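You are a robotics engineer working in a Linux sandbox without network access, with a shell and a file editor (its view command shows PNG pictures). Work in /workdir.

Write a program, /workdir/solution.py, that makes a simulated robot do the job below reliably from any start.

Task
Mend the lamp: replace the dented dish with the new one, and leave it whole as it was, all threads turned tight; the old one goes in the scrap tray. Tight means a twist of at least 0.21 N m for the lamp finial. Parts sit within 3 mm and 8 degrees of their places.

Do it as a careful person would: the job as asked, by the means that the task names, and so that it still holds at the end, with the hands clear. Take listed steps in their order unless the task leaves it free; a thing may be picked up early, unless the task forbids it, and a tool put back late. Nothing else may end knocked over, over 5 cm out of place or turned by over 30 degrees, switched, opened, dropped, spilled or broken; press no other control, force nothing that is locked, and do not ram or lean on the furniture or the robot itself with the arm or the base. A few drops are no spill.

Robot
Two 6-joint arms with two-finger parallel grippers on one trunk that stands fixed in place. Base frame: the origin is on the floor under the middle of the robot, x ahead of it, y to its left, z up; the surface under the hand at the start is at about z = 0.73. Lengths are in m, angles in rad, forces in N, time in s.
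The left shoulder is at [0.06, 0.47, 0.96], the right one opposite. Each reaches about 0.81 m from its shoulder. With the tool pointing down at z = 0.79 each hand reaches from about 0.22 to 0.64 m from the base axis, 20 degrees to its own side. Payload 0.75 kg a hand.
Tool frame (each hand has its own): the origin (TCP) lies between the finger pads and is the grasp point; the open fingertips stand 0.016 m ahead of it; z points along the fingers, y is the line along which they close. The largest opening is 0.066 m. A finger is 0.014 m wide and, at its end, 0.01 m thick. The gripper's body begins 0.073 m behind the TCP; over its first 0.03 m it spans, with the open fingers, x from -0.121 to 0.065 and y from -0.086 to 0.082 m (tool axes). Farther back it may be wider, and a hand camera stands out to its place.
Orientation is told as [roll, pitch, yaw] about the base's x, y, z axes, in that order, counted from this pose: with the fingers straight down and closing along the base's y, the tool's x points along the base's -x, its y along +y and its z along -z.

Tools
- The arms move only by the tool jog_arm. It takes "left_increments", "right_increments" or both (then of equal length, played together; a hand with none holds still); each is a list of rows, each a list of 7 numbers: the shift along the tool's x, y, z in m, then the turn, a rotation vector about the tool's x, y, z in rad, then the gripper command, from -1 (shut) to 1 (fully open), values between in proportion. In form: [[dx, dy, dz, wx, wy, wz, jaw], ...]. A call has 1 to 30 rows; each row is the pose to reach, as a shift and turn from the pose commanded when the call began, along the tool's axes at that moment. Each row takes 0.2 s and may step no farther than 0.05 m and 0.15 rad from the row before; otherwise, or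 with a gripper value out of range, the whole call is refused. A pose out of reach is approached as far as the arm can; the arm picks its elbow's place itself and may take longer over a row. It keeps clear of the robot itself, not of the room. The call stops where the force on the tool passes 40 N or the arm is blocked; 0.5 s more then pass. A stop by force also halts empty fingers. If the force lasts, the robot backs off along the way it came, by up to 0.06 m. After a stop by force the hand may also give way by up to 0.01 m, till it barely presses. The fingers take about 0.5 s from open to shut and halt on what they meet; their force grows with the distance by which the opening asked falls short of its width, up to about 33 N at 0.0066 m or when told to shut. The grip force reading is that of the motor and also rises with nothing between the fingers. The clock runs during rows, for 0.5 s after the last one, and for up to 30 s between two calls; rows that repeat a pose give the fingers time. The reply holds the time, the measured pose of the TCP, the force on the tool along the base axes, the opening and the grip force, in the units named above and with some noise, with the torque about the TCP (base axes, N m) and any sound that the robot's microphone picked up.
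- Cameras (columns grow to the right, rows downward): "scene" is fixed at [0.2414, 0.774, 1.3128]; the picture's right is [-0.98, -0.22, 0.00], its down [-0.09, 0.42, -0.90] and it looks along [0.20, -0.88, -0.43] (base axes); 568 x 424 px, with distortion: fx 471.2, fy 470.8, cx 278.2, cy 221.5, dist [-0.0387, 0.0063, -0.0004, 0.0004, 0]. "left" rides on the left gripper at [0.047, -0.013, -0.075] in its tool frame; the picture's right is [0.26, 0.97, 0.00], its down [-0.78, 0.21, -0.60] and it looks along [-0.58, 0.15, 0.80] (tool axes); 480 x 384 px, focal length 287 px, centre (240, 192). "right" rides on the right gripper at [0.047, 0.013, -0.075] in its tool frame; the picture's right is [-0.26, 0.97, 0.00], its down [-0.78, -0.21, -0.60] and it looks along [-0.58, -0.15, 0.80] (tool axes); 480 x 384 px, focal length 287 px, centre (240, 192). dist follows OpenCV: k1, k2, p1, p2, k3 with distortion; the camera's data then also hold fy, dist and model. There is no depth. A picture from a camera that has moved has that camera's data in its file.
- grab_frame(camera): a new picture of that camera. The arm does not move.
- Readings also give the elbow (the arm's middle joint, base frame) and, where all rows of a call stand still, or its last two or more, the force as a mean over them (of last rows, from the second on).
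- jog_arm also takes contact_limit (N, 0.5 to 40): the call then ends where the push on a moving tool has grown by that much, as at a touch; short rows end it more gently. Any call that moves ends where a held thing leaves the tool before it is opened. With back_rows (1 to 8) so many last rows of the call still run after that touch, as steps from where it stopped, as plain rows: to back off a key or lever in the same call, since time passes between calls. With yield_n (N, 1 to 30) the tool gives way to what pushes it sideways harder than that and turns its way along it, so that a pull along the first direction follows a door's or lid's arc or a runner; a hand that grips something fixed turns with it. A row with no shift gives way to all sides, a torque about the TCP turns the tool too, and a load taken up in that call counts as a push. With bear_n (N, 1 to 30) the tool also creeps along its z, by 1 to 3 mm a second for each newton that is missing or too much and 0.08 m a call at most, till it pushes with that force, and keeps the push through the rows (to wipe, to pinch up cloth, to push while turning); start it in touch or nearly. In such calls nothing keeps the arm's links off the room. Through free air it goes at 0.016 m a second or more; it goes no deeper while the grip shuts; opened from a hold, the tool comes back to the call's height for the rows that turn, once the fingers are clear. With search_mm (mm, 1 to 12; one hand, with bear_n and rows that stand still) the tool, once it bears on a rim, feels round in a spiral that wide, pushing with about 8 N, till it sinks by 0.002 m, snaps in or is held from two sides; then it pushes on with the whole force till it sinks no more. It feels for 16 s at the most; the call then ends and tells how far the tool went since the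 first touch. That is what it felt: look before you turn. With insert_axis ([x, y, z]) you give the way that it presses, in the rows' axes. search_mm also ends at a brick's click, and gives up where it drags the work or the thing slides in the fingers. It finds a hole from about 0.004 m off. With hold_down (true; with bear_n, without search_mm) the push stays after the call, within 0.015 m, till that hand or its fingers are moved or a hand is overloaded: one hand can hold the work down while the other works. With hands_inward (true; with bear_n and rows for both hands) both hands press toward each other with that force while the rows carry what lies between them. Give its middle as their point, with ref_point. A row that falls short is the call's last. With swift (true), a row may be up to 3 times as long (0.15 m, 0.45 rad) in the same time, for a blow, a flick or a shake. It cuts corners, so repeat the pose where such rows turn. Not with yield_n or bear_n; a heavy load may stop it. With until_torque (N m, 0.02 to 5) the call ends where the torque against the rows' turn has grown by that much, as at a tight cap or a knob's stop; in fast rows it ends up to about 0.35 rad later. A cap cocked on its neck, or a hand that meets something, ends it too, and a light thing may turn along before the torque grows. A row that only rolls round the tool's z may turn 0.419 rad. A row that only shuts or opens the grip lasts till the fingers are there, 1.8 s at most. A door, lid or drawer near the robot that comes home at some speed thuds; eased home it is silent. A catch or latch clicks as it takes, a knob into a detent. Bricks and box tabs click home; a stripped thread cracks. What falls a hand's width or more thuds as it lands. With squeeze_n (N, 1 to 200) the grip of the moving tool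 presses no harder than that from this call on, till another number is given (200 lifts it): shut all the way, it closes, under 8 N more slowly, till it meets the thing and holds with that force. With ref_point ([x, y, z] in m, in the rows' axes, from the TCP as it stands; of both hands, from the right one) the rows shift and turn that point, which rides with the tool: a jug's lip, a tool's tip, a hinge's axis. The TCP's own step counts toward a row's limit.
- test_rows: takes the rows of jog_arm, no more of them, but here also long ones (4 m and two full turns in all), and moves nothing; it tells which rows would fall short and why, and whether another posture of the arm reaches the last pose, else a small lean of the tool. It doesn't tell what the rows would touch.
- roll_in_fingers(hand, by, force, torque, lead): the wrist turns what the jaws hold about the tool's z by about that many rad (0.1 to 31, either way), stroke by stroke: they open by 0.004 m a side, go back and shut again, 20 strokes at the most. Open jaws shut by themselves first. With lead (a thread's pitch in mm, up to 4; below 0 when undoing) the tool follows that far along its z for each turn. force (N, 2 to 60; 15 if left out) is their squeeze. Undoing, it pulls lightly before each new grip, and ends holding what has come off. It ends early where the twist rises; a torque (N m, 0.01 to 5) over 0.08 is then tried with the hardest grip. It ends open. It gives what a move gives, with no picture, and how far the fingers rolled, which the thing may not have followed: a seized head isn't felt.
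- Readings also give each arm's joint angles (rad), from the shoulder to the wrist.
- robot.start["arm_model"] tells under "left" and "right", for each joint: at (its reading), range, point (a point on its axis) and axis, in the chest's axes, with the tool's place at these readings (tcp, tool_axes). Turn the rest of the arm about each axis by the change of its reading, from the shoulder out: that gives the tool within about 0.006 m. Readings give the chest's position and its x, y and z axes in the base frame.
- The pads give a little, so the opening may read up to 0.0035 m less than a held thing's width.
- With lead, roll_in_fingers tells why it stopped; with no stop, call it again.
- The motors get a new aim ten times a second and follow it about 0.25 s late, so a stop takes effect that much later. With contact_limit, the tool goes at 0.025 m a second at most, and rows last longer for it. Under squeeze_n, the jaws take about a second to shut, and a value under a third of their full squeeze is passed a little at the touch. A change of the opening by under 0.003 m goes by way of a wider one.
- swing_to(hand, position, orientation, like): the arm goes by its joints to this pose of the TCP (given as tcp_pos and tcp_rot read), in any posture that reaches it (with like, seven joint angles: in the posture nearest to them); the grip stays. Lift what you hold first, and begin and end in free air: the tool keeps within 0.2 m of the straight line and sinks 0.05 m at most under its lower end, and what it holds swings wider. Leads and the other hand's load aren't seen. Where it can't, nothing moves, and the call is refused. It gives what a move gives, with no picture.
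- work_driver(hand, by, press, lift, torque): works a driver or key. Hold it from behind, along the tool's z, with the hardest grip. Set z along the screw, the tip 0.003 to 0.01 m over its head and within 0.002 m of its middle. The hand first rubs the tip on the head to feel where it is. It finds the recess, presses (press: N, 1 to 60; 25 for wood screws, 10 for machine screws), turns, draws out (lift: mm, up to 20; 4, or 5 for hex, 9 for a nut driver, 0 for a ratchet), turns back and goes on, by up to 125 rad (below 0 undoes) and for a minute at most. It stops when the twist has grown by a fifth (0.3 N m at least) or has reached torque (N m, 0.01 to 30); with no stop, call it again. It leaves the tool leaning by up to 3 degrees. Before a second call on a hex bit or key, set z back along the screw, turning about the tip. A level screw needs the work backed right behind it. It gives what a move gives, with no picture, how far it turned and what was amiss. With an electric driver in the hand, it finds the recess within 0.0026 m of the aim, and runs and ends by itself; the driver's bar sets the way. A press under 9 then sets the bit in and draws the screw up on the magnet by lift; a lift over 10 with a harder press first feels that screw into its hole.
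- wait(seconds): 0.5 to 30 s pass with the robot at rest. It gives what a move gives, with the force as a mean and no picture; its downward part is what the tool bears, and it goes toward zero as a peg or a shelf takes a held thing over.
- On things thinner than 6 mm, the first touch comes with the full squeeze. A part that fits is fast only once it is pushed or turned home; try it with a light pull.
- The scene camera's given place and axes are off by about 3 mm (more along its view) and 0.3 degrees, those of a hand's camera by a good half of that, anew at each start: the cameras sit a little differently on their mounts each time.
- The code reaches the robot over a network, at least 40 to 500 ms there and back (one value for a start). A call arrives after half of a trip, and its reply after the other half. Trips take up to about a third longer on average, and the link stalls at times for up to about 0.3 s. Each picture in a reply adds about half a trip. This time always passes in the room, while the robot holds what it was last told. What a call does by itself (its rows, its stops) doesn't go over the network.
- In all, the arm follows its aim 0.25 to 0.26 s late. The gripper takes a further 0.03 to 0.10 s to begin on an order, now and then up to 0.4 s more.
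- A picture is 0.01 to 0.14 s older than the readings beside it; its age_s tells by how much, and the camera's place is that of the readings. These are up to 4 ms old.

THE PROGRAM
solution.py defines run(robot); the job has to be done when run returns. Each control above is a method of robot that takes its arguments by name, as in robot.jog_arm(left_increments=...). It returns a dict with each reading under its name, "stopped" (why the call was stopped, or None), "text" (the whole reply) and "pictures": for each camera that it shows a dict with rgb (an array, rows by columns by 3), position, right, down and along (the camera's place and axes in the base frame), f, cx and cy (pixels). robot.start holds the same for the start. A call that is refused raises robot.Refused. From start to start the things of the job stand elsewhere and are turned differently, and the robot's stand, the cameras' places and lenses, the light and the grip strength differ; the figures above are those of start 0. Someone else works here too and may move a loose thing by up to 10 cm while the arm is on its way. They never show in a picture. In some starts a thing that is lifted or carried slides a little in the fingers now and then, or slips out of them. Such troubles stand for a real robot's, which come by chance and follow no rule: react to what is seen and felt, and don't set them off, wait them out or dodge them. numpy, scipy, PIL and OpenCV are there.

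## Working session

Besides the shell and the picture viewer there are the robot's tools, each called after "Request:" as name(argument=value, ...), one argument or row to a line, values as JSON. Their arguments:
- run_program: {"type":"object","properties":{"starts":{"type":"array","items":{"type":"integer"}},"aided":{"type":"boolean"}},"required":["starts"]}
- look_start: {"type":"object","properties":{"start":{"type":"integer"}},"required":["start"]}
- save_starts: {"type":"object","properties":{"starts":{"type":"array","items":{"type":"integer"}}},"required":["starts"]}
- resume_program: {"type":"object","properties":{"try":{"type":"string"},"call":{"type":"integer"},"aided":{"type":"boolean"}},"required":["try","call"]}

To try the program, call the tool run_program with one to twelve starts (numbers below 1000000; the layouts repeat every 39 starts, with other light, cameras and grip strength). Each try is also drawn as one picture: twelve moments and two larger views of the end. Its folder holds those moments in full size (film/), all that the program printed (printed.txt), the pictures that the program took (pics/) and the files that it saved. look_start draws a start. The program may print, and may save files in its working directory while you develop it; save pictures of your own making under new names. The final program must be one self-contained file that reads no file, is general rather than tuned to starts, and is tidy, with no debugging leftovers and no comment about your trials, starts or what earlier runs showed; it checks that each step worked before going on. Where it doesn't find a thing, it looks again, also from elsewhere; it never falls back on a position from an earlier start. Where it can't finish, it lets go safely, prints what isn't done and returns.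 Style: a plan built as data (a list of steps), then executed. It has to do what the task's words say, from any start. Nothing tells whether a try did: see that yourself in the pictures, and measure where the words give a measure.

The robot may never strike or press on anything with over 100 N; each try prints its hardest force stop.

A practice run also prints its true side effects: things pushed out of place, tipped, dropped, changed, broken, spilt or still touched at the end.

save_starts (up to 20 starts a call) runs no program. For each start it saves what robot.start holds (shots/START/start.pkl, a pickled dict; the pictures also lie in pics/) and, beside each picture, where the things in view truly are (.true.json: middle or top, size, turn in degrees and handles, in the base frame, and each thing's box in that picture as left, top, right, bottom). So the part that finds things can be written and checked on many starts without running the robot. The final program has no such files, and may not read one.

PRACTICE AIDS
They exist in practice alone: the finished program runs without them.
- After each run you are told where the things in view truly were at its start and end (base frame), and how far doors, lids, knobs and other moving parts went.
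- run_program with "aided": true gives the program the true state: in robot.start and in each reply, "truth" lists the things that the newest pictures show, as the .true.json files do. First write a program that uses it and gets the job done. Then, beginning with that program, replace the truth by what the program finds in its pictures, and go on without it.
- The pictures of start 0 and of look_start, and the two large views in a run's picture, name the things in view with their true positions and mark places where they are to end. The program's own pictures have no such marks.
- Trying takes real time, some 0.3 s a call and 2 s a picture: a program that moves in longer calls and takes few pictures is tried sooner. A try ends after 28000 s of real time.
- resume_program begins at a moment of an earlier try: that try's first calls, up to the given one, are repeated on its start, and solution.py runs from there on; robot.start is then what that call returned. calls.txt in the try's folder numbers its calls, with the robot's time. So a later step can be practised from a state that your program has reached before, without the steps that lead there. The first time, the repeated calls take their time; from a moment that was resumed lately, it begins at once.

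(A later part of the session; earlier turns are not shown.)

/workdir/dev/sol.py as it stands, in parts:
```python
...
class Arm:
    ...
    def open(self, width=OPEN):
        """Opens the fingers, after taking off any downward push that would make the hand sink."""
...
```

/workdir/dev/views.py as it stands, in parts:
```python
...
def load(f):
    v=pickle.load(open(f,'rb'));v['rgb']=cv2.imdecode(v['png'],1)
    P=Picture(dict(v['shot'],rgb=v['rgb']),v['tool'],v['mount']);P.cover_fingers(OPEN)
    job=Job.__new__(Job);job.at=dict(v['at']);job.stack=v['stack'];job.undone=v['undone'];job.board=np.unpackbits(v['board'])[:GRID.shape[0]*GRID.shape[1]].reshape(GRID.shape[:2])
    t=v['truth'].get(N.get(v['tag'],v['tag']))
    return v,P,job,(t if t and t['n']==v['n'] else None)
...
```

Request:
run_program(
  starts=[160,156,158,168,169,171,177,179,185,186,188,193],
  aided=true,
)

```text
start 160: the program ran to its end; ended at 1023 s after 466 calls; force stops 0; side effects: none; picture: runs/038_start160/film.png
truly, at the start (base frame, m): lamp foot middle [0.334, -0.052, 0.847], turned -77.0 degrees; long stem middle [0.334, -0.052, 0.818], turned -77.0 degrees; dish middle [0.329, -0.289, 0.765], turned -11.0 degrees; short stem middle [0.334, -0.052, 0.905], turned -77.0 degrees; lotus collar middle [0.334, -0.052, 0.932], turned -77.0 degrees; lamp finial middle [0.334, -0.052, 0.967], turned -77.0 degrees; dented dish middle [0.334, -0.052, 0.867], turned -77.0 degrees; scrap tray top [0.462, 0.273, 0.749], turned -90.0 degrees; red work board middle [0.444, -0.002, 0.737], turned -90.0 degrees; scrap tray middle [0.462, 0.273, 0.757], turned -90.0 degrees
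truly, at the end (base frame, m): lamp foot middle [0.334, -0.054, 0.847], turned -78.0 degrees; long stem middle [0.334, -0.054, 0.818], turned -78.0 degrees; dish middle [0.333, -0.054, 0.867], turned -142.0 degrees; short stem middle [0.333, -0.054, 0.905], turned -78.0 degrees; lotus collar middle [0.333, -0.054, 0.932], turned -78.0 degrees; lamp finial middle [0.334, -0.054, 0.967], turned -143.0 degrees; dented dish middle [0.459, 0.273, 0.769], turned -29.0 degrees; scrap tray top [0.462, 0.274, 0.749], turned -90.0 degrees; red work board middle [0.445, -0.001, 0.737], turned -90.0 degrees; scrap tray middle [0.462, 0.274, 0.757], turned -90.0 degrees
104 Could not unscrew the finial: the finial slipped out of the fingers
172 Could not unscrew the finial: the dented dish slipped out of the fingers
466 The lamp is mended.

start 156: the program ran to its end; ended at 1064 s after 439 calls; force stops 0; side effects: none; picture: runs/038_start156/film.png
truly, at the start (base frame, m): lamp foot middle [0.403, -0.126, 0.847], turned -45.0 degrees; long stem middle [0.403, -0.126, 0.818], turned -45.0 degrees; dish middle [0.57, -0.162, 0.765], turned -94.0 degrees; short stem middle [0.403, -0.126, 0.905], turned -45.0 degrees; lotus collar middle [0.403, -0.126, 0.932], turned -45.0 degrees; lamp finial middle [0.403, -0.126, 0.967], turned -45.0 degrees; dented dish middle [0.403, -0.126, 0.867], turned -45.0 degrees; scrap tray top [0.512, 0.16, 0.749], turned -90.0 degrees; scrap tray middle [0.512, 0.16, 0.757], turned -90.0 degrees; red work board middle [0.499, -0.115, 0.737], turned -90.0 degrees
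truly, at the end (base frame, m): lamp foot middle [0.409, -0.108, 0.847], turned -56.0 degrees; long stem middle [0.41, -0.108, 0.818], turned -56.0 degrees; dish middle [0.41, -0.108, 0.867], turned 159.0 degrees; short stem middle [0.41, -0.108, 0.905], turned -57.0 degrees; lotus collar middle [0.41, -0.108, 0.932], turned -57.0 degrees; lamp finial middle [0.409, -0.108, 0.967], turned -26.0 degrees; dented dish middle [0.511, 0.157, 0.769], turned -101.0 degrees; scrap tray top [0.512, 0.161, 0.749], turned -90.0 degrees; red work board middle [0.499, -0.115, 0.737], turned -90.0 degrees
112 Could not unscrew the finial: the finial slipped out of the fingers
439 The lamp is mended.

start 158: the program ran to its end; ended at 1082 s after 423 calls; force stops 0; side effects: none; picture: runs/038_start158/film.png
truly, at the start (base frame, m): lamp foot middle [0.306, 0.107, 0.847], turned -101.0 degrees; long stem middle [0.306, 0.107, 0.818], turned -101.0 degrees; dish middle [0.395, -0.204, 0.765], turned 179.0 degrees; short stem middle [0.306, 0.107, 0.905], turned -101.0 degrees; lotus collar middle [0.306, 0.107, 0.932], turned -101.0 degrees; lamp finial middle [0.306, 0.107, 0.967], turned -101.0 degrees; dented dish middle [0.306, 0.107, 0.867], turned -101.0 degrees; scrap tray top [0.356, 0.31, 0.749], turned -89.0 degrees; red work board middle [0.343, 0.034, 0.737], turned -89.0 degrees; scrap tray middle [0.356, 0.31, 0.757], turned -89.0 degrees
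truly, at the end (base frame, m): lamp foot middle [0.31, 0.107, 0.847], turned -105.0 degrees; long stem middle [0.31, 0.107, 0.818], turned -105.0 degrees; dish middle [0.31, 0.107, 0.867], turned -24.0 degrees; short stem middle [0.31, 0.107, 0.905], turned -120.0 degrees; lotus collar middle [0.31, 0.106, 0.932], turned -176.0 degrees; lamp finial middle [0.31, 0.107, 0.967], turned 66.0 degrees; dented dish middle [0.355, 0.311, 0.769], turned -80.0 degrees; scrap tray top [0.356, 0.309, 0.749], turned -89.0 degrees; red work board middle [0.343, 0.034, 0.737], turned -89.0 degrees; scrap tray middle [0.356, 0.309, 0.757], turned -89.0 degrees
131 Could not take off the short stem: the short stem slipped out of the fingers
244 Could not put on the collar: there is no way to carry the collar
423 The lamp is mended.

start 168: the program ran to its end; ended at 1034 s after 443 calls; force stops 0; side effects: none; picture: runs/038_start168/film.png
truly, at the start (base frame, m): lamp foot middle [0.452, -0.11, 0.847], turned -138.0 degrees; long stem middle [0.452, -0.11, 0.818], turned -138.0 degrees; dish middle [0.476, -0.331, 0.765], turned 8.0 degrees; short stem middle [0.452, -0.11, 0.905], turned -138.0 degrees; lotus collar middle [0.452, -0.11, 0.932], turned -138.0 degrees; lamp finial middle [0.452, -0.11, 0.967], turned -138.0 degrees; dented dish middle [0.452, -0.11, 0.867], turned -138.0 degrees; scrap tray top [0.467, 0.099, 0.749], turned -90.0 degrees; red work board middle [0.452, -0.176, 0.737], turned -90.0 degrees; scrap tray middle [0.467, 0.099, 0.757], turned -90.0 degrees
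truly, at the end (base frame, m): lamp foot middle [0.461, -0.091, 0.847], turned -167.0 degrees; long stem middle [0.461, -0.091, 0.818], turned -166.0 degrees; dish middle [0.461, -0.091, 0.867], turned -166.0 degrees; short stem middle [0.461, -0.091, 0.905], turned -166.0 degrees; lotus collar middle [0.461, -0.091, 0.932], turned -168.0 degrees; lamp finial middle [0.461, -0.091, 0.967], turned -1.0 degrees; dented dish middle [0.468, 0.095, 0.769], turned 165.0 degrees; scrap tray top [0.467, 0.099, 0.749], turned -90.0 degrees; red work board middle [0.452, -0.176, 0.737], turned -90.0 degrees; scrap tray middle [0.467, 0.099, 0.757], turned -90.0 degrees; leaflet middle [0.764, -0.121, 0.863], turned -88.0 degrees
215 Could not put on the new dish: the new dish slipped out of the fingers
443 The lamp is mended.

start 169: the program ran to its end; ended at 2125 s after 682 calls; force stops 0; side effects: ol dish old was dropped, not set down; picture: runs/038_start169/film.png
truly, at the start (base frame, m): lamp foot middle [0.398, -0.054, 0.847], turned -149.0 degrees; long stem middle [0.398, -0.054, 0.818], turned -149.0 degrees; dish middle [0.369, -0.245, 0.765], turned 149.0 degrees; short stem middle [0.398, -0.054, 0.905], turned -149.0 degrees; lotus collar middle [0.398, -0.054, 0.932], turned -149.0 degrees; lamp finial middle [0.398, -0.054, 0.967], turned -149.0 degrees; dented dish middle [0.398, -0.054, 0.867], turned -149.0 degrees; scrap tray top [0.367, 0.149, 0.749], turned -90.0 degrees; scrap tray middle [0.367, 0.149, 0.757], turned -90.0 degrees; red work board middle [0.352, -0.126, 0.737], turned -90.0 degrees
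truly, at the end (base frame, m): lamp foot middle [0.399, -0.054, 0.847], turned -142.0 degrees; long stem middle [0.399, -0.054, 0.818], turned -142.0 degrees; dish middle [0.377, 0.144, 0.769], turned 24.0 degrees; short stem middle [0.482, -0.236, 0.763], turned 75.0 degrees; lotus collar middle [0.331, -0.407, 0.754], turned 172.0 degrees; lamp finial middle [0.44, -0.363, 0.771], turned -158.0 degrees; dented dish middle [0.337, -0.014, 0.772], turned -166.0 degrees; scrap tray top [0.367, 0.149, 0.749], turned -90.0 degrees
180 Could not lay the dented dish in the tray: the dented dish slipped out of the fingers
251 Could not put on the new dish: there is no way to carry the new dish
336 Could not put on the new dish: the new dish could not be made out
361 Could not put on the new dish: there is no way to carry the new dish
398 Could not put on the new dish: the new dish could not be made out
492 Could not put on the new dish: the new dish could not be made out
585 Could not put on the new dish: the new dish could not be made out
678 Could not put on the new dish: the new dish could not be made out
682 Not done: put on the new dish; put on the short stem; put on the collar; screw on the finial; tighten the finial; take the hands away and look the lamp over

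start 171: the program ran to its end; ended at 974 s after 429 calls; force stops 0; side effects: none; picture: runs/038_start171/film.png
truly, at the start (base frame, m): lamp foot middle [0.34, -0.047, 0.847], turned -70.0 degrees; long stem middle [0.34, -0.047, 0.818], turned -70.0 degrees; dish middle [0.455, -0.351, 0.765], turned 38.0 degrees; short stem middle [0.34, -0.047, 0.905], turned -70.0 degrees; lotus collar middle [0.34, -0.047, 0.932], turned -70.0 degrees; lamp finial middle [0.34, -0.047, 0.967], turned -70.0 degrees; dented dish middle [0.34, -0.047, 0.867], turned -70.0 degrees; scrap tray top [0.471, 0.212, 0.749], turned -91.0 degrees; red work board middle [0.453, -0.063, 0.737], turned -91.0 degrees; scrap tray middle [0.471, 0.212, 0.757], turned -91.0 degrees
truly, at the end (base frame, m): lamp foot middle [0.35, -0.035, 0.847], turned -86.0 degrees; long stem middle [0.351, -0.035, 0.818], turned -86.0 degrees; dish middle [0.351, -0.035, 0.867], turned -86.0 degrees; short stem middle [0.351, -0.035, 0.905], turned -84.0 degrees; lotus collar middle [0.351, -0.035, 0.932], turned -121.0 degrees; lamp finial middle [0.35, -0.035, 0.967], turned 76.0 degrees; dented dish middle [0.47, 0.211, 0.769], turned -50.0 degrees; scrap tray top [0.471, 0.212, 0.749], turned -91.0 degrees; red work board middle [0.453, -0.063, 0.737], turned -91.0 degrees
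131 Could not take off the collar: the collar slipped out of the fingers
261 Could not put on the collar: the collar slipped out of the fingers
429 The lamp is mended.

start 177: the program ran to its end; ended at 931 s after 409 calls; force stops 0; side effects: none; picture: runs/038_start177/film.png
truly, at the start (base frame, m): lamp foot middle [0.391, -0.135, 0.847], turned -49.0 degrees; long stem middle [0.391, -0.135, 0.818], turned -49.0 degrees; dish middle [0.351, -0.339, 0.765], turned 140.0 degrees; short stem middle [0.391, -0.135, 0.905], turned -49.0 degrees; lotus collar middle [0.391, -0.135, 0.932], turned -49.0 degrees; lamp finial middle [0.391, -0.135, 0.967], turned -49.0 degrees; dented dish middle [0.391, -0.135, 0.867], turned -49.0 degrees; scrap tray top [0.409, 0.203, 0.749], turned -90.0 degrees; red work board middle [0.396, -0.073, 0.737], turned -90.0 degrees; scrap tray middle [0.409, 0.203, 0.757], turned -90.0 degrees; leaflet middle [0.702, -0.128, 0.863], turned -89.0 degrees
truly, at the end (base frame, m): lamp foot middle [0.392, -0.13, 0.847], turned -53.0 degrees; long stem middle [0.392, -0.13, 0.818], turned -53.0 degrees; dish middle [0.393, -0.13, 0.867], turned 19.0 degrees; short stem middle [0.393, -0.13, 0.905], turned -54.0 degrees; lotus collar middle [0.393, -0.13, 0.932], turned -54.0 degrees; lamp finial middle [0.392, -0.13, 0.967], turned 113.0 degrees; dented dish middle [0.411, 0.198, 0.769], turned 110.0 degrees; scrap tray top [0.409, 0.203, 0.749], turned -90.0 degrees; red work board middle [0.396, -0.072, 0.737], turned -90.0 degrees; leaflet middle [0.702, -0.128, 0.863], turned -89.0 degrees
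256 Could not screw on the finial: the finial slipped out of the fingers
409 The lamp is mended.

start 179: the program ran to its end; ended at 880 s after 402 calls; force stops 0; side effects: none; picture: runs/038_start179/film.png
truly, at the start (base frame, m): lamp foot middle [0.336, -0.068, 0.847], turned -142.0 degrees; long stem middle [0.336, -0.068, 0.818], turned -142.0 degrees; dish middle [0.333, -0.232, 0.765], turned -17.0 degrees; short stem middle [0.336, -0.068, 0.905], turned -142.0 degrees; lotus collar middle [0.336, -0.068, 0.932], turned -142.0 degrees; lamp finial middle [0.336, -0.068, 0.967], turned -142.0 degrees; dented dish middle [0.336, -0.068, 0.867], turned -142.0 degrees; scrap tray top [0.368, 0.147, 0.749], turned -91.0 degrees; red work board middle [0.349, -0.128, 0.737], turned -91.0 degrees; scrap tray middle [0.368, 0.147, 0.757], turned -91.0 degrees; leaflet middle [0.655, -0.142, 0.863], turned -90.0 degrees
truly, at the end (base frame, m): lamp foot middle [0.332, -0.061, 0.847], turned -151.0 degrees; long stem middle [0.332, -0.061, 0.818], turned -151.0 degrees; dish middle [0.332, -0.061, 0.867], turned 137.0 degrees; short stem middle [0.332, -0.061, 0.905], turned -18.0 degrees; lotus collar middle [0.332, -0.061, 0.932], turned -147.0 degrees; lamp finial middle [0.332, -0.061, 0.967], turned 18.0 degrees; dented dish middle [0.363, 0.143, 0.769], turned -171.0 degrees; scrap tray top [0.369, 0.147, 0.749], turned -91.0 degrees; red work board middle [0.349, -0.127, 0.737], turned -91.0 degrees; scrap tray middle [0.369, 0.147, 0.757], turned -91.0 degrees; leaflet middle [0.655, -0.142, 0.863], turned -90.0 degrees
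224 Could not put on the short stem: the short stem slipped out of the fingers
402 The lamp is mended.

start 185: the program ran to its end; ended at 1513 s after 644 calls; force stops 0; side effects: none; picture: runs/038_start185/film.png
truly, at the start (base frame, m): lamp foot middle [0.391, 0.048, 0.847], turned -140.0 degrees; long stem middle [0.391, 0.048, 0.818], turned -140.0 degrees; dish middle [0.461, -0.294, 0.765], turned -46.0 degrees; short stem middle [0.391, 0.048, 0.905], turned -140.0 degrees; lotus collar middle [0.391, 0.048, 0.932], turned -140.0 degrees; lamp finial middle [0.391, 0.048, 0.967], turned -140.0 degrees; dented dish middle [0.391, 0.048, 0.867], turned -140.0 degrees; scrap tray top [0.468, 0.237, 0.749], turned -91.0 degrees; red work board middle [0.447, -0.037, 0.737], turned -91.0 degrees; scrap tray middle [0.468, 0.237, 0.757], turned -91.0 degrees
truly, at the end (base frame, m): lamp foot middle [0.4, 0.044, 0.847], turned -143.0 degrees; long stem middle [0.4, 0.043, 0.818], turned -143.0 degrees; dish middle [0.4, 0.043, 0.867], turned -69.0 degrees; short stem middle [0.4, 0.043, 0.905], turned -120.0 degrees; lotus collar middle [0.4, 0.043, 0.932], turned -143.0 degrees; lamp finial middle [0.4, 0.044, 0.967], turned 38.0 degrees; dented dish middle [0.467, 0.238, 0.769], turned -107.0 degrees; scrap tray top [0.469, 0.237, 0.749], turned -91.0 degrees; scrap tray middle [0.469, 0.237, 0.757], turned -91.0 degrees; red work board middle [0.448, -0.038, 0.737], turned -91.0 degrees
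118 Could not unscrew the finial: the finial slipped out of the fingers
212 Could not unscrew the finial: the finial is not between the fingers
644 The lamp is mended.

start 186: the program ran to its end; ended at 1156 s after 484 calls; force stops 0; side effects: none; picture: runs/038_start186/film.png
truly, at the start (base frame, m): lamp foot middle [0.376, 0.037, 0.847], turned -40.0 degrees; long stem middle [0.376, 0.037, 0.818], turned -40.0 degrees; dish middle [0.385, -0.293, 0.765], turned 7.0 degrees; short stem middle [0.376, 0.037, 0.905], turned -40.0 degrees; lotus collar middle [0.376, 0.037, 0.932], turned -40.0 degrees; lamp finial middle [0.376, 0.037, 0.967], turned -40.0 degrees; dented dish middle [0.376, 0.037, 0.867], turned -40.0 degrees; scrap tray top [0.469, 0.246, 0.749], turned -90.0 degrees; red work board middle [0.456, -0.029, 0.737], turned -90.0 degrees; scrap tray middle [0.469, 0.246, 0.757], turned -90.0 degrees
truly, at the end (base frame, m): lamp foot middle [0.381, 0.036, 0.847], turned -48.0 degrees; long stem middle [0.382, 0.036, 0.818], turned -48.0 degrees; dish middle [0.382, 0.036, 0.867], turned 34.0 degrees; short stem middle [0.382, 0.036, 0.905], turned -48.0 degrees; lotus collar middle [0.382, 0.036, 0.932], turned 24.0 degrees; lamp finial middle [0.381, 0.036, 0.967], turned 116.0 degrees; dented dish middle [0.469, 0.244, 0.769], turned -15.0 degrees; scrap tray top [0.469, 0.246, 0.749], turned -90.0 degrees; red work board middle [0.456, -0.029, 0.737], turned -90.0 degrees; scrap tray middle [0.469, 0.246, 0.757], turned -90.0 degrees
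258 Could not put on the collar: the collar slipped out of the fingers
319 Could not put on the collar: the collar does not go onto the rod
484 The lamp is mended.

start 188: the program ran to its end; ended at 942 s after 398 calls; force stops 0; side effects: none; picture: runs/038_start188/film.png
truly, at the start (base frame, m): lamp foot middle [0.349, -0.191, 0.847], turned -142.0 degrees; long stem middle [0.349, -0.191, 0.818], turned -142.0 degrees; dish middle [0.463, -0.373, 0.765], turned 150.0 degrees; short stem middle [0.349, -0.191, 0.905], turned -142.0 degrees; lotus collar middle [0.349, -0.191, 0.932], turned -142.0 degrees; lamp finial middle [0.349, -0.191, 0.967], turned -142.0 degrees; dented dish middle [0.349, -0.191, 0.867], turned -142.0 degrees; scrap tray top [0.46, 0.147, 0.749], turned -90.0 degrees
truly, at the end (base frame, m): lamp foot middle [0.354, -0.181, 0.847], turned -154.0 degrees; long stem middle [0.354, -0.18, 0.818], turned -155.0 degrees; dish middle [0.354, -0.181, 0.867], turned -11.0 degrees; short stem middle [0.354, -0.18, 0.905], turned -132.0 degrees; lotus collar middle [0.354, -0.18, 0.932], turned -154.0 degrees; lamp finial middle [0.354, -0.181, 0.967], turned 12.0 degrees; dented dish middle [0.454, 0.146, 0.769], turned 136.0 degrees; scrap tray top [0.46, 0.147, 0.749], turned -90.0 degrees; red work board middle [0.443, -0.128, 0.737], turned -90.0 degrees
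182 Could not put on the new dish: the new dish slipped out of the fingers
398 The lamp is mended.

start 193: the program ran to its end; ended at 854 s after 401 calls; force stops 0; side effects: none; picture: runs/038_start193/film.png
truly, at the start (base frame, m): lamp foot middle [0.299, -0.16, 0.847], turned -55.0 degrees; long stem middle [0.299, -0.16, 0.818], turned -55.0 degrees; dish middle [0.451, -0.374, 0.765], turned -106.0 degrees; short stem middle [0.299, -0.16, 0.905], turned -55.0 degrees; lotus collar middle [0.299, -0.16, 0.932], turned -55.0 degrees; lamp finial middle [0.299, -0.16, 0.967], turned -55.0 degrees; dented dish middle [0.299, -0.16, 0.867], turned -55.0 degrees; scrap tray top [0.417, 0.099, 0.749], turned -90.0 degrees
truly, at the end (base frame, m): lamp foot middle [0.299, -0.151, 0.847], turned -64.0 degrees; long stem middle [0.298, -0.151, 0.818], turned -64.0 degrees; dish middle [0.299, -0.151, 0.867], turned 151.0 degrees; short stem middle [0.298, -0.15, 0.905], turned -65.0 degrees; lotus collar middle [0.298, -0.15, 0.932], turned -65.0 degrees; lamp finial middle [0.299, -0.151, 0.967], turned 102.0 degrees; dented dish middle [0.431, 0.096, 0.769], turned -75.0 degrees; scrap tray top [0.417, 0.099, 0.749], turned -90.0 degrees; red work board middle [0.402, -0.176, 0.737], turned -90.0 degrees
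162 Could not lay the dented dish in the tray: there is no way to reach the tray
401 The lamp is mended.
```

```bash
cd /workdir; cat > dev/yaws.py <<'E'
import sys,pickle,re,numpy as np
for run in sys.argv[1:]:
    LOG,_=pickle.load(open(run+'/log.pkl','rb'));ev={}
    for l in open(run+'/dev.txt'):
        if '=====' in l or 'PRINT' in l or '>> onto' in l: ev.setdefault(int(l.split()[0]),[]).append(' '.join(l.split()[3:])[:40])
    last=None;cur={}
    print(run)
    for n,k,kw,r in LOG:
        for t in r.get('truth',[]):
            if t['name'] in('lamp foot','dish','dented dish') and 'centre' in t: cur[t['name']]=t
        if 'lamp foot' not in cur: continue
        f=cur['lamp foot'];d=[t for m,t in cur.items() if m!='lamp foot' and t['centre'][2]>.85 and np.hypot(*np.subtract(t['centre'],f['centre'])[:2])<.01]
        s=(f['yaw'],round((d[0]['yaw']-f['yaw']+36)%72-36) if d else None)
        if last is None or abs(s[0]-last[0])>=2 or (s[1] is None)!=(last[1] is None) or (d and abs(s[1]-last[1])>=2):
            print('  ',n,'foot',s[0],'dish rel',s[1],f['centre'][:2],{a:b for a,b in kw.items() if 'incr' not in a and a!='insert_axis'});last=s
        if n in ev: print('  ',n,'   ',ev[n][-1])
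E
python dev/yaws.py runs/038_start160 runs/038_start158 runs/038_start186 runs/038_start168
```

```text
runs/038_start160
   1 foot -77.0 dish rel 0 [0.334, -0.052] {}
   10     unscrew the finial
   99 foot -71.0 dish rel 0 [0.333, -0.052] {}
   104     Could not unscrew the finial: the finial
   172 foot -71.0 dish rel 8 [0.333, -0.052] {}
   172     Could not unscrew the finial: the dented
   194 foot -71.0 dish rel 5 [0.333, -0.052] {}
   196 foot -71.0 dish rel None [0.333, -0.052] {}
   259     put on the new dish
   280     onto_rod right
   281 foot -71.0 dish rel 8 [0.333, -0.052] {}
   292     put on the short stem
   305     onto_rod right
   318     put on the collar
   326     onto_rod right
   339     screw on the finial
   346     onto_thread right
   394 foot -73.0 dish rel 9 [0.333, -0.05] {'until_torque': 0.12, 'bear_n': 3}
   417     tighten the finial
   433 foot -75.0 dish rel 8 [0.333, -0.052] {}
   453 foot -78.0 dish rel 8 [0.334, -0.054] {}
   464     take the hands away and look the lamp ov
   466     The lamp is mended.
runs/038_start158
   1 foot -101.0 dish rel 0 [0.306, 0.107] {}
   10     unscrew the finial
   90 foot -99.0 dish rel 0 [0.306, 0.107] {}
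   102     take off the collar
   121     take off the short stem
   131     Could not take off the short stem: the s
   138     take off the short stem
   155     lay the dented dish in the tray
   171 foot -99.0 dish rel None [0.306, 0.107] {}
   183     put on the new dish
   199     onto_rod right
   201 foot -99.0 dish rel 6 [0.306, 0.107] {}
   208 foot -99.0 dish rel 8 [0.307, 0.107] {'bear_n': 3, 'search_mm': 5}
   215     put on the short stem
   228     onto_rod left
   240     put on the collar
   244     Could not put on the collar: there is no
   268     put on the collar
   279     onto_rod left
   295     screw on the finial
   305     onto_thread left
   364 foot -101.0 dish rel 8 [0.31, 0.106] {'until_torque': 0.12, 'bear_n': 3}
   383     tighten the finial
   395 foot -103.0 dish rel 9 [0.312, 0.106] {'bear_n': 8}
   401 foot -105.0 dish rel 9 [0.31, 0.107] {}
   421     take the hands away and look the lamp ov
   423     The lamp is mended.
runs/038_start186
   1 foot -40.0 dish rel 0 [0.376, 0.037] {}
   10     unscrew the finial
   103 foot -35.0 dish rel 0 [0.375, 0.039] {}
   118     take off the collar
   133     take off the short stem
   157     lay the dented dish in the tray
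   169 foot -35.0 dish rel 2 [0.375, 0.039] {}
   171 foot -35.0 dish rel None [0.375, 0.039] {}
   183     put on the new dish
   205     onto_rod right
   206 foot -35.0 dish rel 10 [0.375, 0.039] {}
   217     put on the short stem
   227     onto_rod left
   243     put on the collar
   256     onto_rod left
   258     Could not put on the collar: the collar 
   268     put on the collar
   277     onto_rod left
   319     Could not put on the collar: the collar 
   331     put on the collar
   338     onto_rod left
   350     screw on the finial
   359     onto_thread left
   368 foot -43.0 dish rel 9 [0.381, 0.036] {'until_torque': 0.12, 'bear_n': 3}
   435 foot -45.0 dish rel 9 [0.381, 0.036] {'until_torque': 0.12, 'bear_n': 3}
   437     tighten the finial
   452 foot -47.0 dish rel 10 [0.382, 0.036] {'bear_n': 8}
   482     take the hands away and look the lamp ov
   484     The lamp is mended.
runs/038_start168
   1 foot -138.0 dish rel 0 [0.452, -0.11] {}
   10     unscrew the finial
   27 foot -136.0 dish rel 0 [0.454, -0.11] {'bear_n': 8}
   64 foot -134.0 dish rel 0 [0.456, -0.111] {'bear_n': 3}
   122 foot -132.0 dish rel 0 [0.456, -0.111] {}
   133     take off the collar
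   149     take off the short stem
   168     lay the dented dish in the tray
   186 foot -132.0 dish rel None [0.456, -0.111] {}
   196     put on the new dish
   213     onto_rod right
   215     Could not put on the new dish: the new d
   227     put on the new dish
   240     onto_rod right
   242 foot -132.0 dish rel 0 [0.456, -0.111] {}
   254     put on the short stem
   262     onto_rod right
   278     put on the collar
   287     onto_rod right
   299     screw on the finial
   308     onto_thread right
   320 foot -138.0 dish rel 0 [0.458, -0.105] {'until_torque': 0.12, 'bear_n': 3}
   331 foot -140.0 dish rel 0 [0.459, -0.103] {'until_torque': 0.12, 'bear_n': 3}
   346 foot -146.0 dish rel 0 [0.46, -0.099] {'until_torque': 0.12, 'bear_n': 3}
   356 foot -148.0 dish rel 0 [0.461, -0.097] {'until_torque': 0.12, 'bear_n': 3}
   367 foot -150.0 dish rel 0 [0.461, -0.096] {'until_torque': 0.12, 'bear_n': 3}
   375 foot -152.0 dish rel 0 [0.463, -0.094] {'until_torque': 0.12, 'bear_n': 3}
   384 foot -161.0 dish rel 1 [0.462, -0.096] {'until_torque': 0.12, 'bear_n': 3}
   386     tighten the finial
   406 foot -164.0 dish rel 0 [0.461, -0.093] {'bear_n': 8}
   407 foot -166.0 dish rel 1 [0.461, -0.092] {'bear_n': 8}
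   441     take the hands away and look the lamp ov
   443     The lamp is mended.
```

```bash
cd /workdir; awk '$1>=172 && $1<=260' runs/038_start169/dev.txt | cut -c1-170 | grep -v "fit foot" | head -100
```

```text
172   404  seen l lamp [395.1 -58.8 748.1] err [-3.9 -4.8  2.6] E [2.6 0.5 0. ]
178   418   fit dented 0.58 429 d [-0.   0.2  0.1] [-0.5 -0.8  0.1] 1.6s
178   418   fit dented 0.58 428 d [0.1 0.1 0.1] [-0.6 -0.9  0.1] 1.6s
179   423 INJECTED slip .0, 0.0, 0.0], [0.0, 1.0, 0.0], [0.0, 0.0, 1.0]] heard: thud
180   423 STOP the held thing left the tool (injected)
180   423 PRINT Could not lay the dented dish in the tray: the dented dish slipped out of the fingers
185   433 >> review_top dented dish 
187   445 >> check_top right dented dish 
188   445  seen r lamp [398.3 -61.  748.6] err [-0.7 -7.   3.1] E [-2.9 -5.5 -0. ]
188   445 >> find right dented dish 
189   445   fit dented 0.48 30 d [-1.5 -1.  -0.9] [ -1.8   2.1 -75.1] 3.0s
189   445   fit dented 0.40 93 d [-13.4   5.7   2.6] [ -7.7  -0.3 140. ] 2.2s
189   445   fit dented 0.42 94 d [0.1 0.4 0.7] [ -9.1  -1.4 139.7] 3.9s
189   445  seen r dented dish [339.3 -13.4 785.5] err [ 2.3  0.6 33.5] E [-2.9 -5.5 -0. ]
189   445 >> inspect right dented dish 
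191   467  seen r dented dish [332.1 -27.8 784.6] err [ -4.9 -13.8  32.6] E [-2.9 -5.5 -0. ]
191   467 >> retrieve dented dish STATE believed [338. -32. 766.] tilt 157 true [0.337, -0.014, 0.772] tilt 25 (call 191) r 74
191   467 >> retrieve collar STATE believed [ 332. -407.  757.] tilt 0 true [0.331, -0.407, 0.754] tilt 0 (call 191) r 352
191   467 >> retrieve finial STATE believed [ 442. -362.  773.] tilt 0 true [0.44, -0.363, 0.771] tilt 0 (call 191) r 305
191   467 >> retrieve new dish STATE believed [ 334. -257.  769.] tilt 0 true [0.369, -0.245, 0.765] tilt 0 (call 191) r 206
191   467 >> retrieve short stem STATE believed [ 483. -238.  767.] tilt 0 true [0.482, -0.236, 0.763] tilt 0 (call 191) r 196
191   467 ===== lay the dented dish in the tray
193   484   fit tray 0.81 251 d [ 17.9 -14.2  -4. ] [-0.3  1.2 -9.1] 0.7s
193   484  seen r tray [382.9 129.6 743. ] err [ 15.9 -19.4  -2. ] E [-2.7 -6.7 -0.1]
195   486   fit tray 0.77 233 d [-0.8  0.7 -0.4] [ 0.1 -0.2 -0. ] 0.3s
195   486  seen r tray [381.5 130.  742.2] err [ 14.5 -19.   -2.8] E [-2.8 -6.5 -0.1]
195   486 >> pick right dented dish 
197   494   fit dented 0.34 252 d [-2.2 -4.   1.2] [-5.8 -2.3 -3.9] 0.8s
197   494 >> find right dented dish 
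198   494   fit dented 0.52 130 d [  0.9 -20.1  -9.9] [ -9.8  28.8 -49.2] 6.0s
198   494   fit dented 0.49 137 d [-3.8 -2.9 -7.9] [-15.5  27.5 -70.6] 5.5s
198   494   fit dented 0.47 156 d [ 11.1 -14.2  18.1] [ -2.   13.2 -79.8] 7.1s
198   494  seen r dented dish [ 394.7 -131.4  802.7] err [  57.7 -117.4   50.7] E [-2.9 -5.5 -0. ]
198   494 >> inspect right dented dish 
202   536   fit dented 0.48 135 d [-21.6   6.    1.7] [ 1.3  1.2 57.1] 1.2s
202   536   fit dented 0.52 82 d [-18.5   4.9  -0.2] [-5.  -5.5 20.7] 3.7s
202   536   fit dented 0.48 135 d [ 1.3 -0.7  2.9] [-0.2 -0.1 57.2] 2.5s
202   536   fit dented 0.53 84 d [ 2.8 -1.2  2.2] [-5.1 -5.  20.7] 6.5s
202   536   fit dented 0.45 65 d [-2.8  6.4  3.7] [  3.   -1.1 140.9] 1.1s
202   536   fit dented 0.45 63 d [-0.1  1.5  1.1] [ 4.2  1.1 66.6] 3.6s
202   536  seen r dented dish [ 367.7 -263.1  755.7] err [  30.7 -249.1    3.7] E [-2.9 -6.2 -0.1]
202   536 >> inspect right dented dish 
204   553   fit dented 0.61 292 d [ 7.3 16.  -2.7] [ 0.2 -1.8 50.9] 2.2s
204   553   fit dented 0.55 176 d [ 7.9 16.3 -2.3] [ -6.5  -4.9 159. ] 4.6s
204   553   fit dented 0.58 294 d [-1.3 -1.   0.6] [  0.1  -0.4 -19.5] 2.0s
204   553   fit dented 0.55 178 d [ 0.7  0.2 -1.4] [ 1.7 -4.7 15.1] 2.9s
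204   553  seen r dented dish [ 370.8 -248.7  752.2] err [  33.8 -234.7    0.2] E [-3.3 -4.8 -0. ]
207   572   fit dented 0.67 446 d [5.  7.9 1.4] [-0.1 -0.6  0.5] 0.8s
207   572  seen r dented dish [ 374.8 -240.6  754.3] err [  37.8 -226.6    2.3] E [-3.1 -3.6  0. ]
210   577   fit dented 0.62 482 d [-1.2 -2.  -0.4] [-0.3  0.2 -0.8] 1.2s
210   577  seen r dented dish [ 373.5 -242.4  753.8] err [  36.5 -228.4    1.8] E [-2.8 -3.9  0. ]
215   586   fit dented 0.66 395 d [-1.2  0.3  0.4] [ 0.3  0.8 -0. ] 1.5s
215   586   fit dented 0.66 395 d [-1.2  0.3  0.4] [ 0.3  0.9 -0.1] 1.3s
218   602   fit dented 0.59 393 d [-0.1 -0.2 -0.1] [-0.4  0.2 -0.1] 0.6s
218   602   fit dented 0.59 393 d [-0.1 -0.2 -0.1] [-0.4  0.2 -0.1] 0.4s
218   602 >> set_down right 
227   619 >> inspect right dented dish 
229   622   fit dented 0.58 315 d [  1.6 -11.7   0.6] [-0.6 -1.2 71.1] 2.5s
229   622   fit dented 0.45 191 d [  0.6 -11.8   4.2] [  0.2   0.4 179.3] 5.2s
229   622   fit dented 0.60 315 d [-0.7 -0.6  0.6] [-0.3  0.2 -0.5] 1.3s
229   622   fit dented 0.45 191 d [-0.1 -0.1  3.7] [ -0.3   0.1 179.3] 4.7s
229   622  seen r dented dish [385.7 124.8 750.4] err [ 48.7 138.8  -1.6] E [-2.9 -6.5 -0.1]
231   632   fit tray 0.88 193 d [-7.4 -4.7 -1.1] [-0.7  0.5  0.8] 0.8s
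231   632  seen r tray [375.6 127.2 742.3] err [  8.6 -21.8  -2.7] E [-2.1 -7.  -0.1]
232   632   fit dented 0.45 286 d [-14.8  -5.3   9.7] [1.6 0.3 1. ] 1.0s
232   632  seen r dented dish [369.3 119.1 758.4] err [ 32.3 133.1   6.4] E [-1.7 -6.  -0.1]
232   632 ===== put on the new dish
232   632 >> set_aside new dish
234   642  seen r lamp [396.7 -61.1 748.4] err [-2.3 -7.1  2.9] E [-3.2 -5.4 -0. ]
236   645  seen r lamp [397.2 -60.8 747.3] err [-1.8 -6.8  1.8] E [-3.2 -5.2 -0. ]
236   645 >> pick right new dish 
238   653   fit dented 0.01 402 d [40.9 -3.5  9.1] [-0.  -1.9  1.8] 1.7s
238   653 >> find right new dish 
247   679   fit dented 0.41 154 d [54.9 14.5  9. ] [-1.6 -5.9 50. ] 0.4s
250   688   fit dented 0.49 110 d [ 0.3 -0.8 -1.5] [-0.2  0.  26.4] 0.6s
250   688   fit dented 0.69 137 d [53.4 24.6  9. ] [ 1.5 -5.7  7.9] 0.6s
250   688   fit dented 0.45 114 d [ -6.5  54.8 -30.3] [ 6.1 -0.2 26.6] 0.5s
250   688  seen l new dish [335.  -24.1 742.7] err [ -42.  -168.1   -6.3] E [1.9 1.7 0. ]
251   694 PRINT Could not put on the new dish: there is no way to carry the new dish
255   698 >> retrieve dented dish STATE believed [369. 119. 778.] tilt 0 true [0.337, -0.014, 0.772] tilt 25 (call 255) r 182
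255   698 >> retrieve collar STATE believed [ 332. -407.  757.] tilt 0 true [0.331, -0.407, 0.754] tilt 0 (call 255) r 352
255   698 >> retrieve finial STATE believed [ 442. -362.  773.] tilt 0 true [0.44, -0.363, 0.771] tilt 0 (call 255) r 305
255   698 >> retrieve new dish STATE believed [335. -24. 763.] tilt 0 true [0.377, 0.144, 0.769] tilt 0 (call 255) r 72
255   698 >> retrieve short stem STATE believed [ 483. -238.  767.] tilt 0 true [0.482, -0.236, 0.763] tilt 0 (call 255) r 196
255   698 ===== put on the new dish
255   698 >> set_aside new dish
255   698 >> pick right new dish 
257   716   fit dented 0.20 447 d [ -0.4 -13.9   9.5] [-0.3 -0.1  0.3] 0.3s
257   716 >> find right new dish 
260   726   fit dented 0.54 78 d [40.2 23.5 14.4] [ 2.4 -2.6  3.8] 0.3s
```

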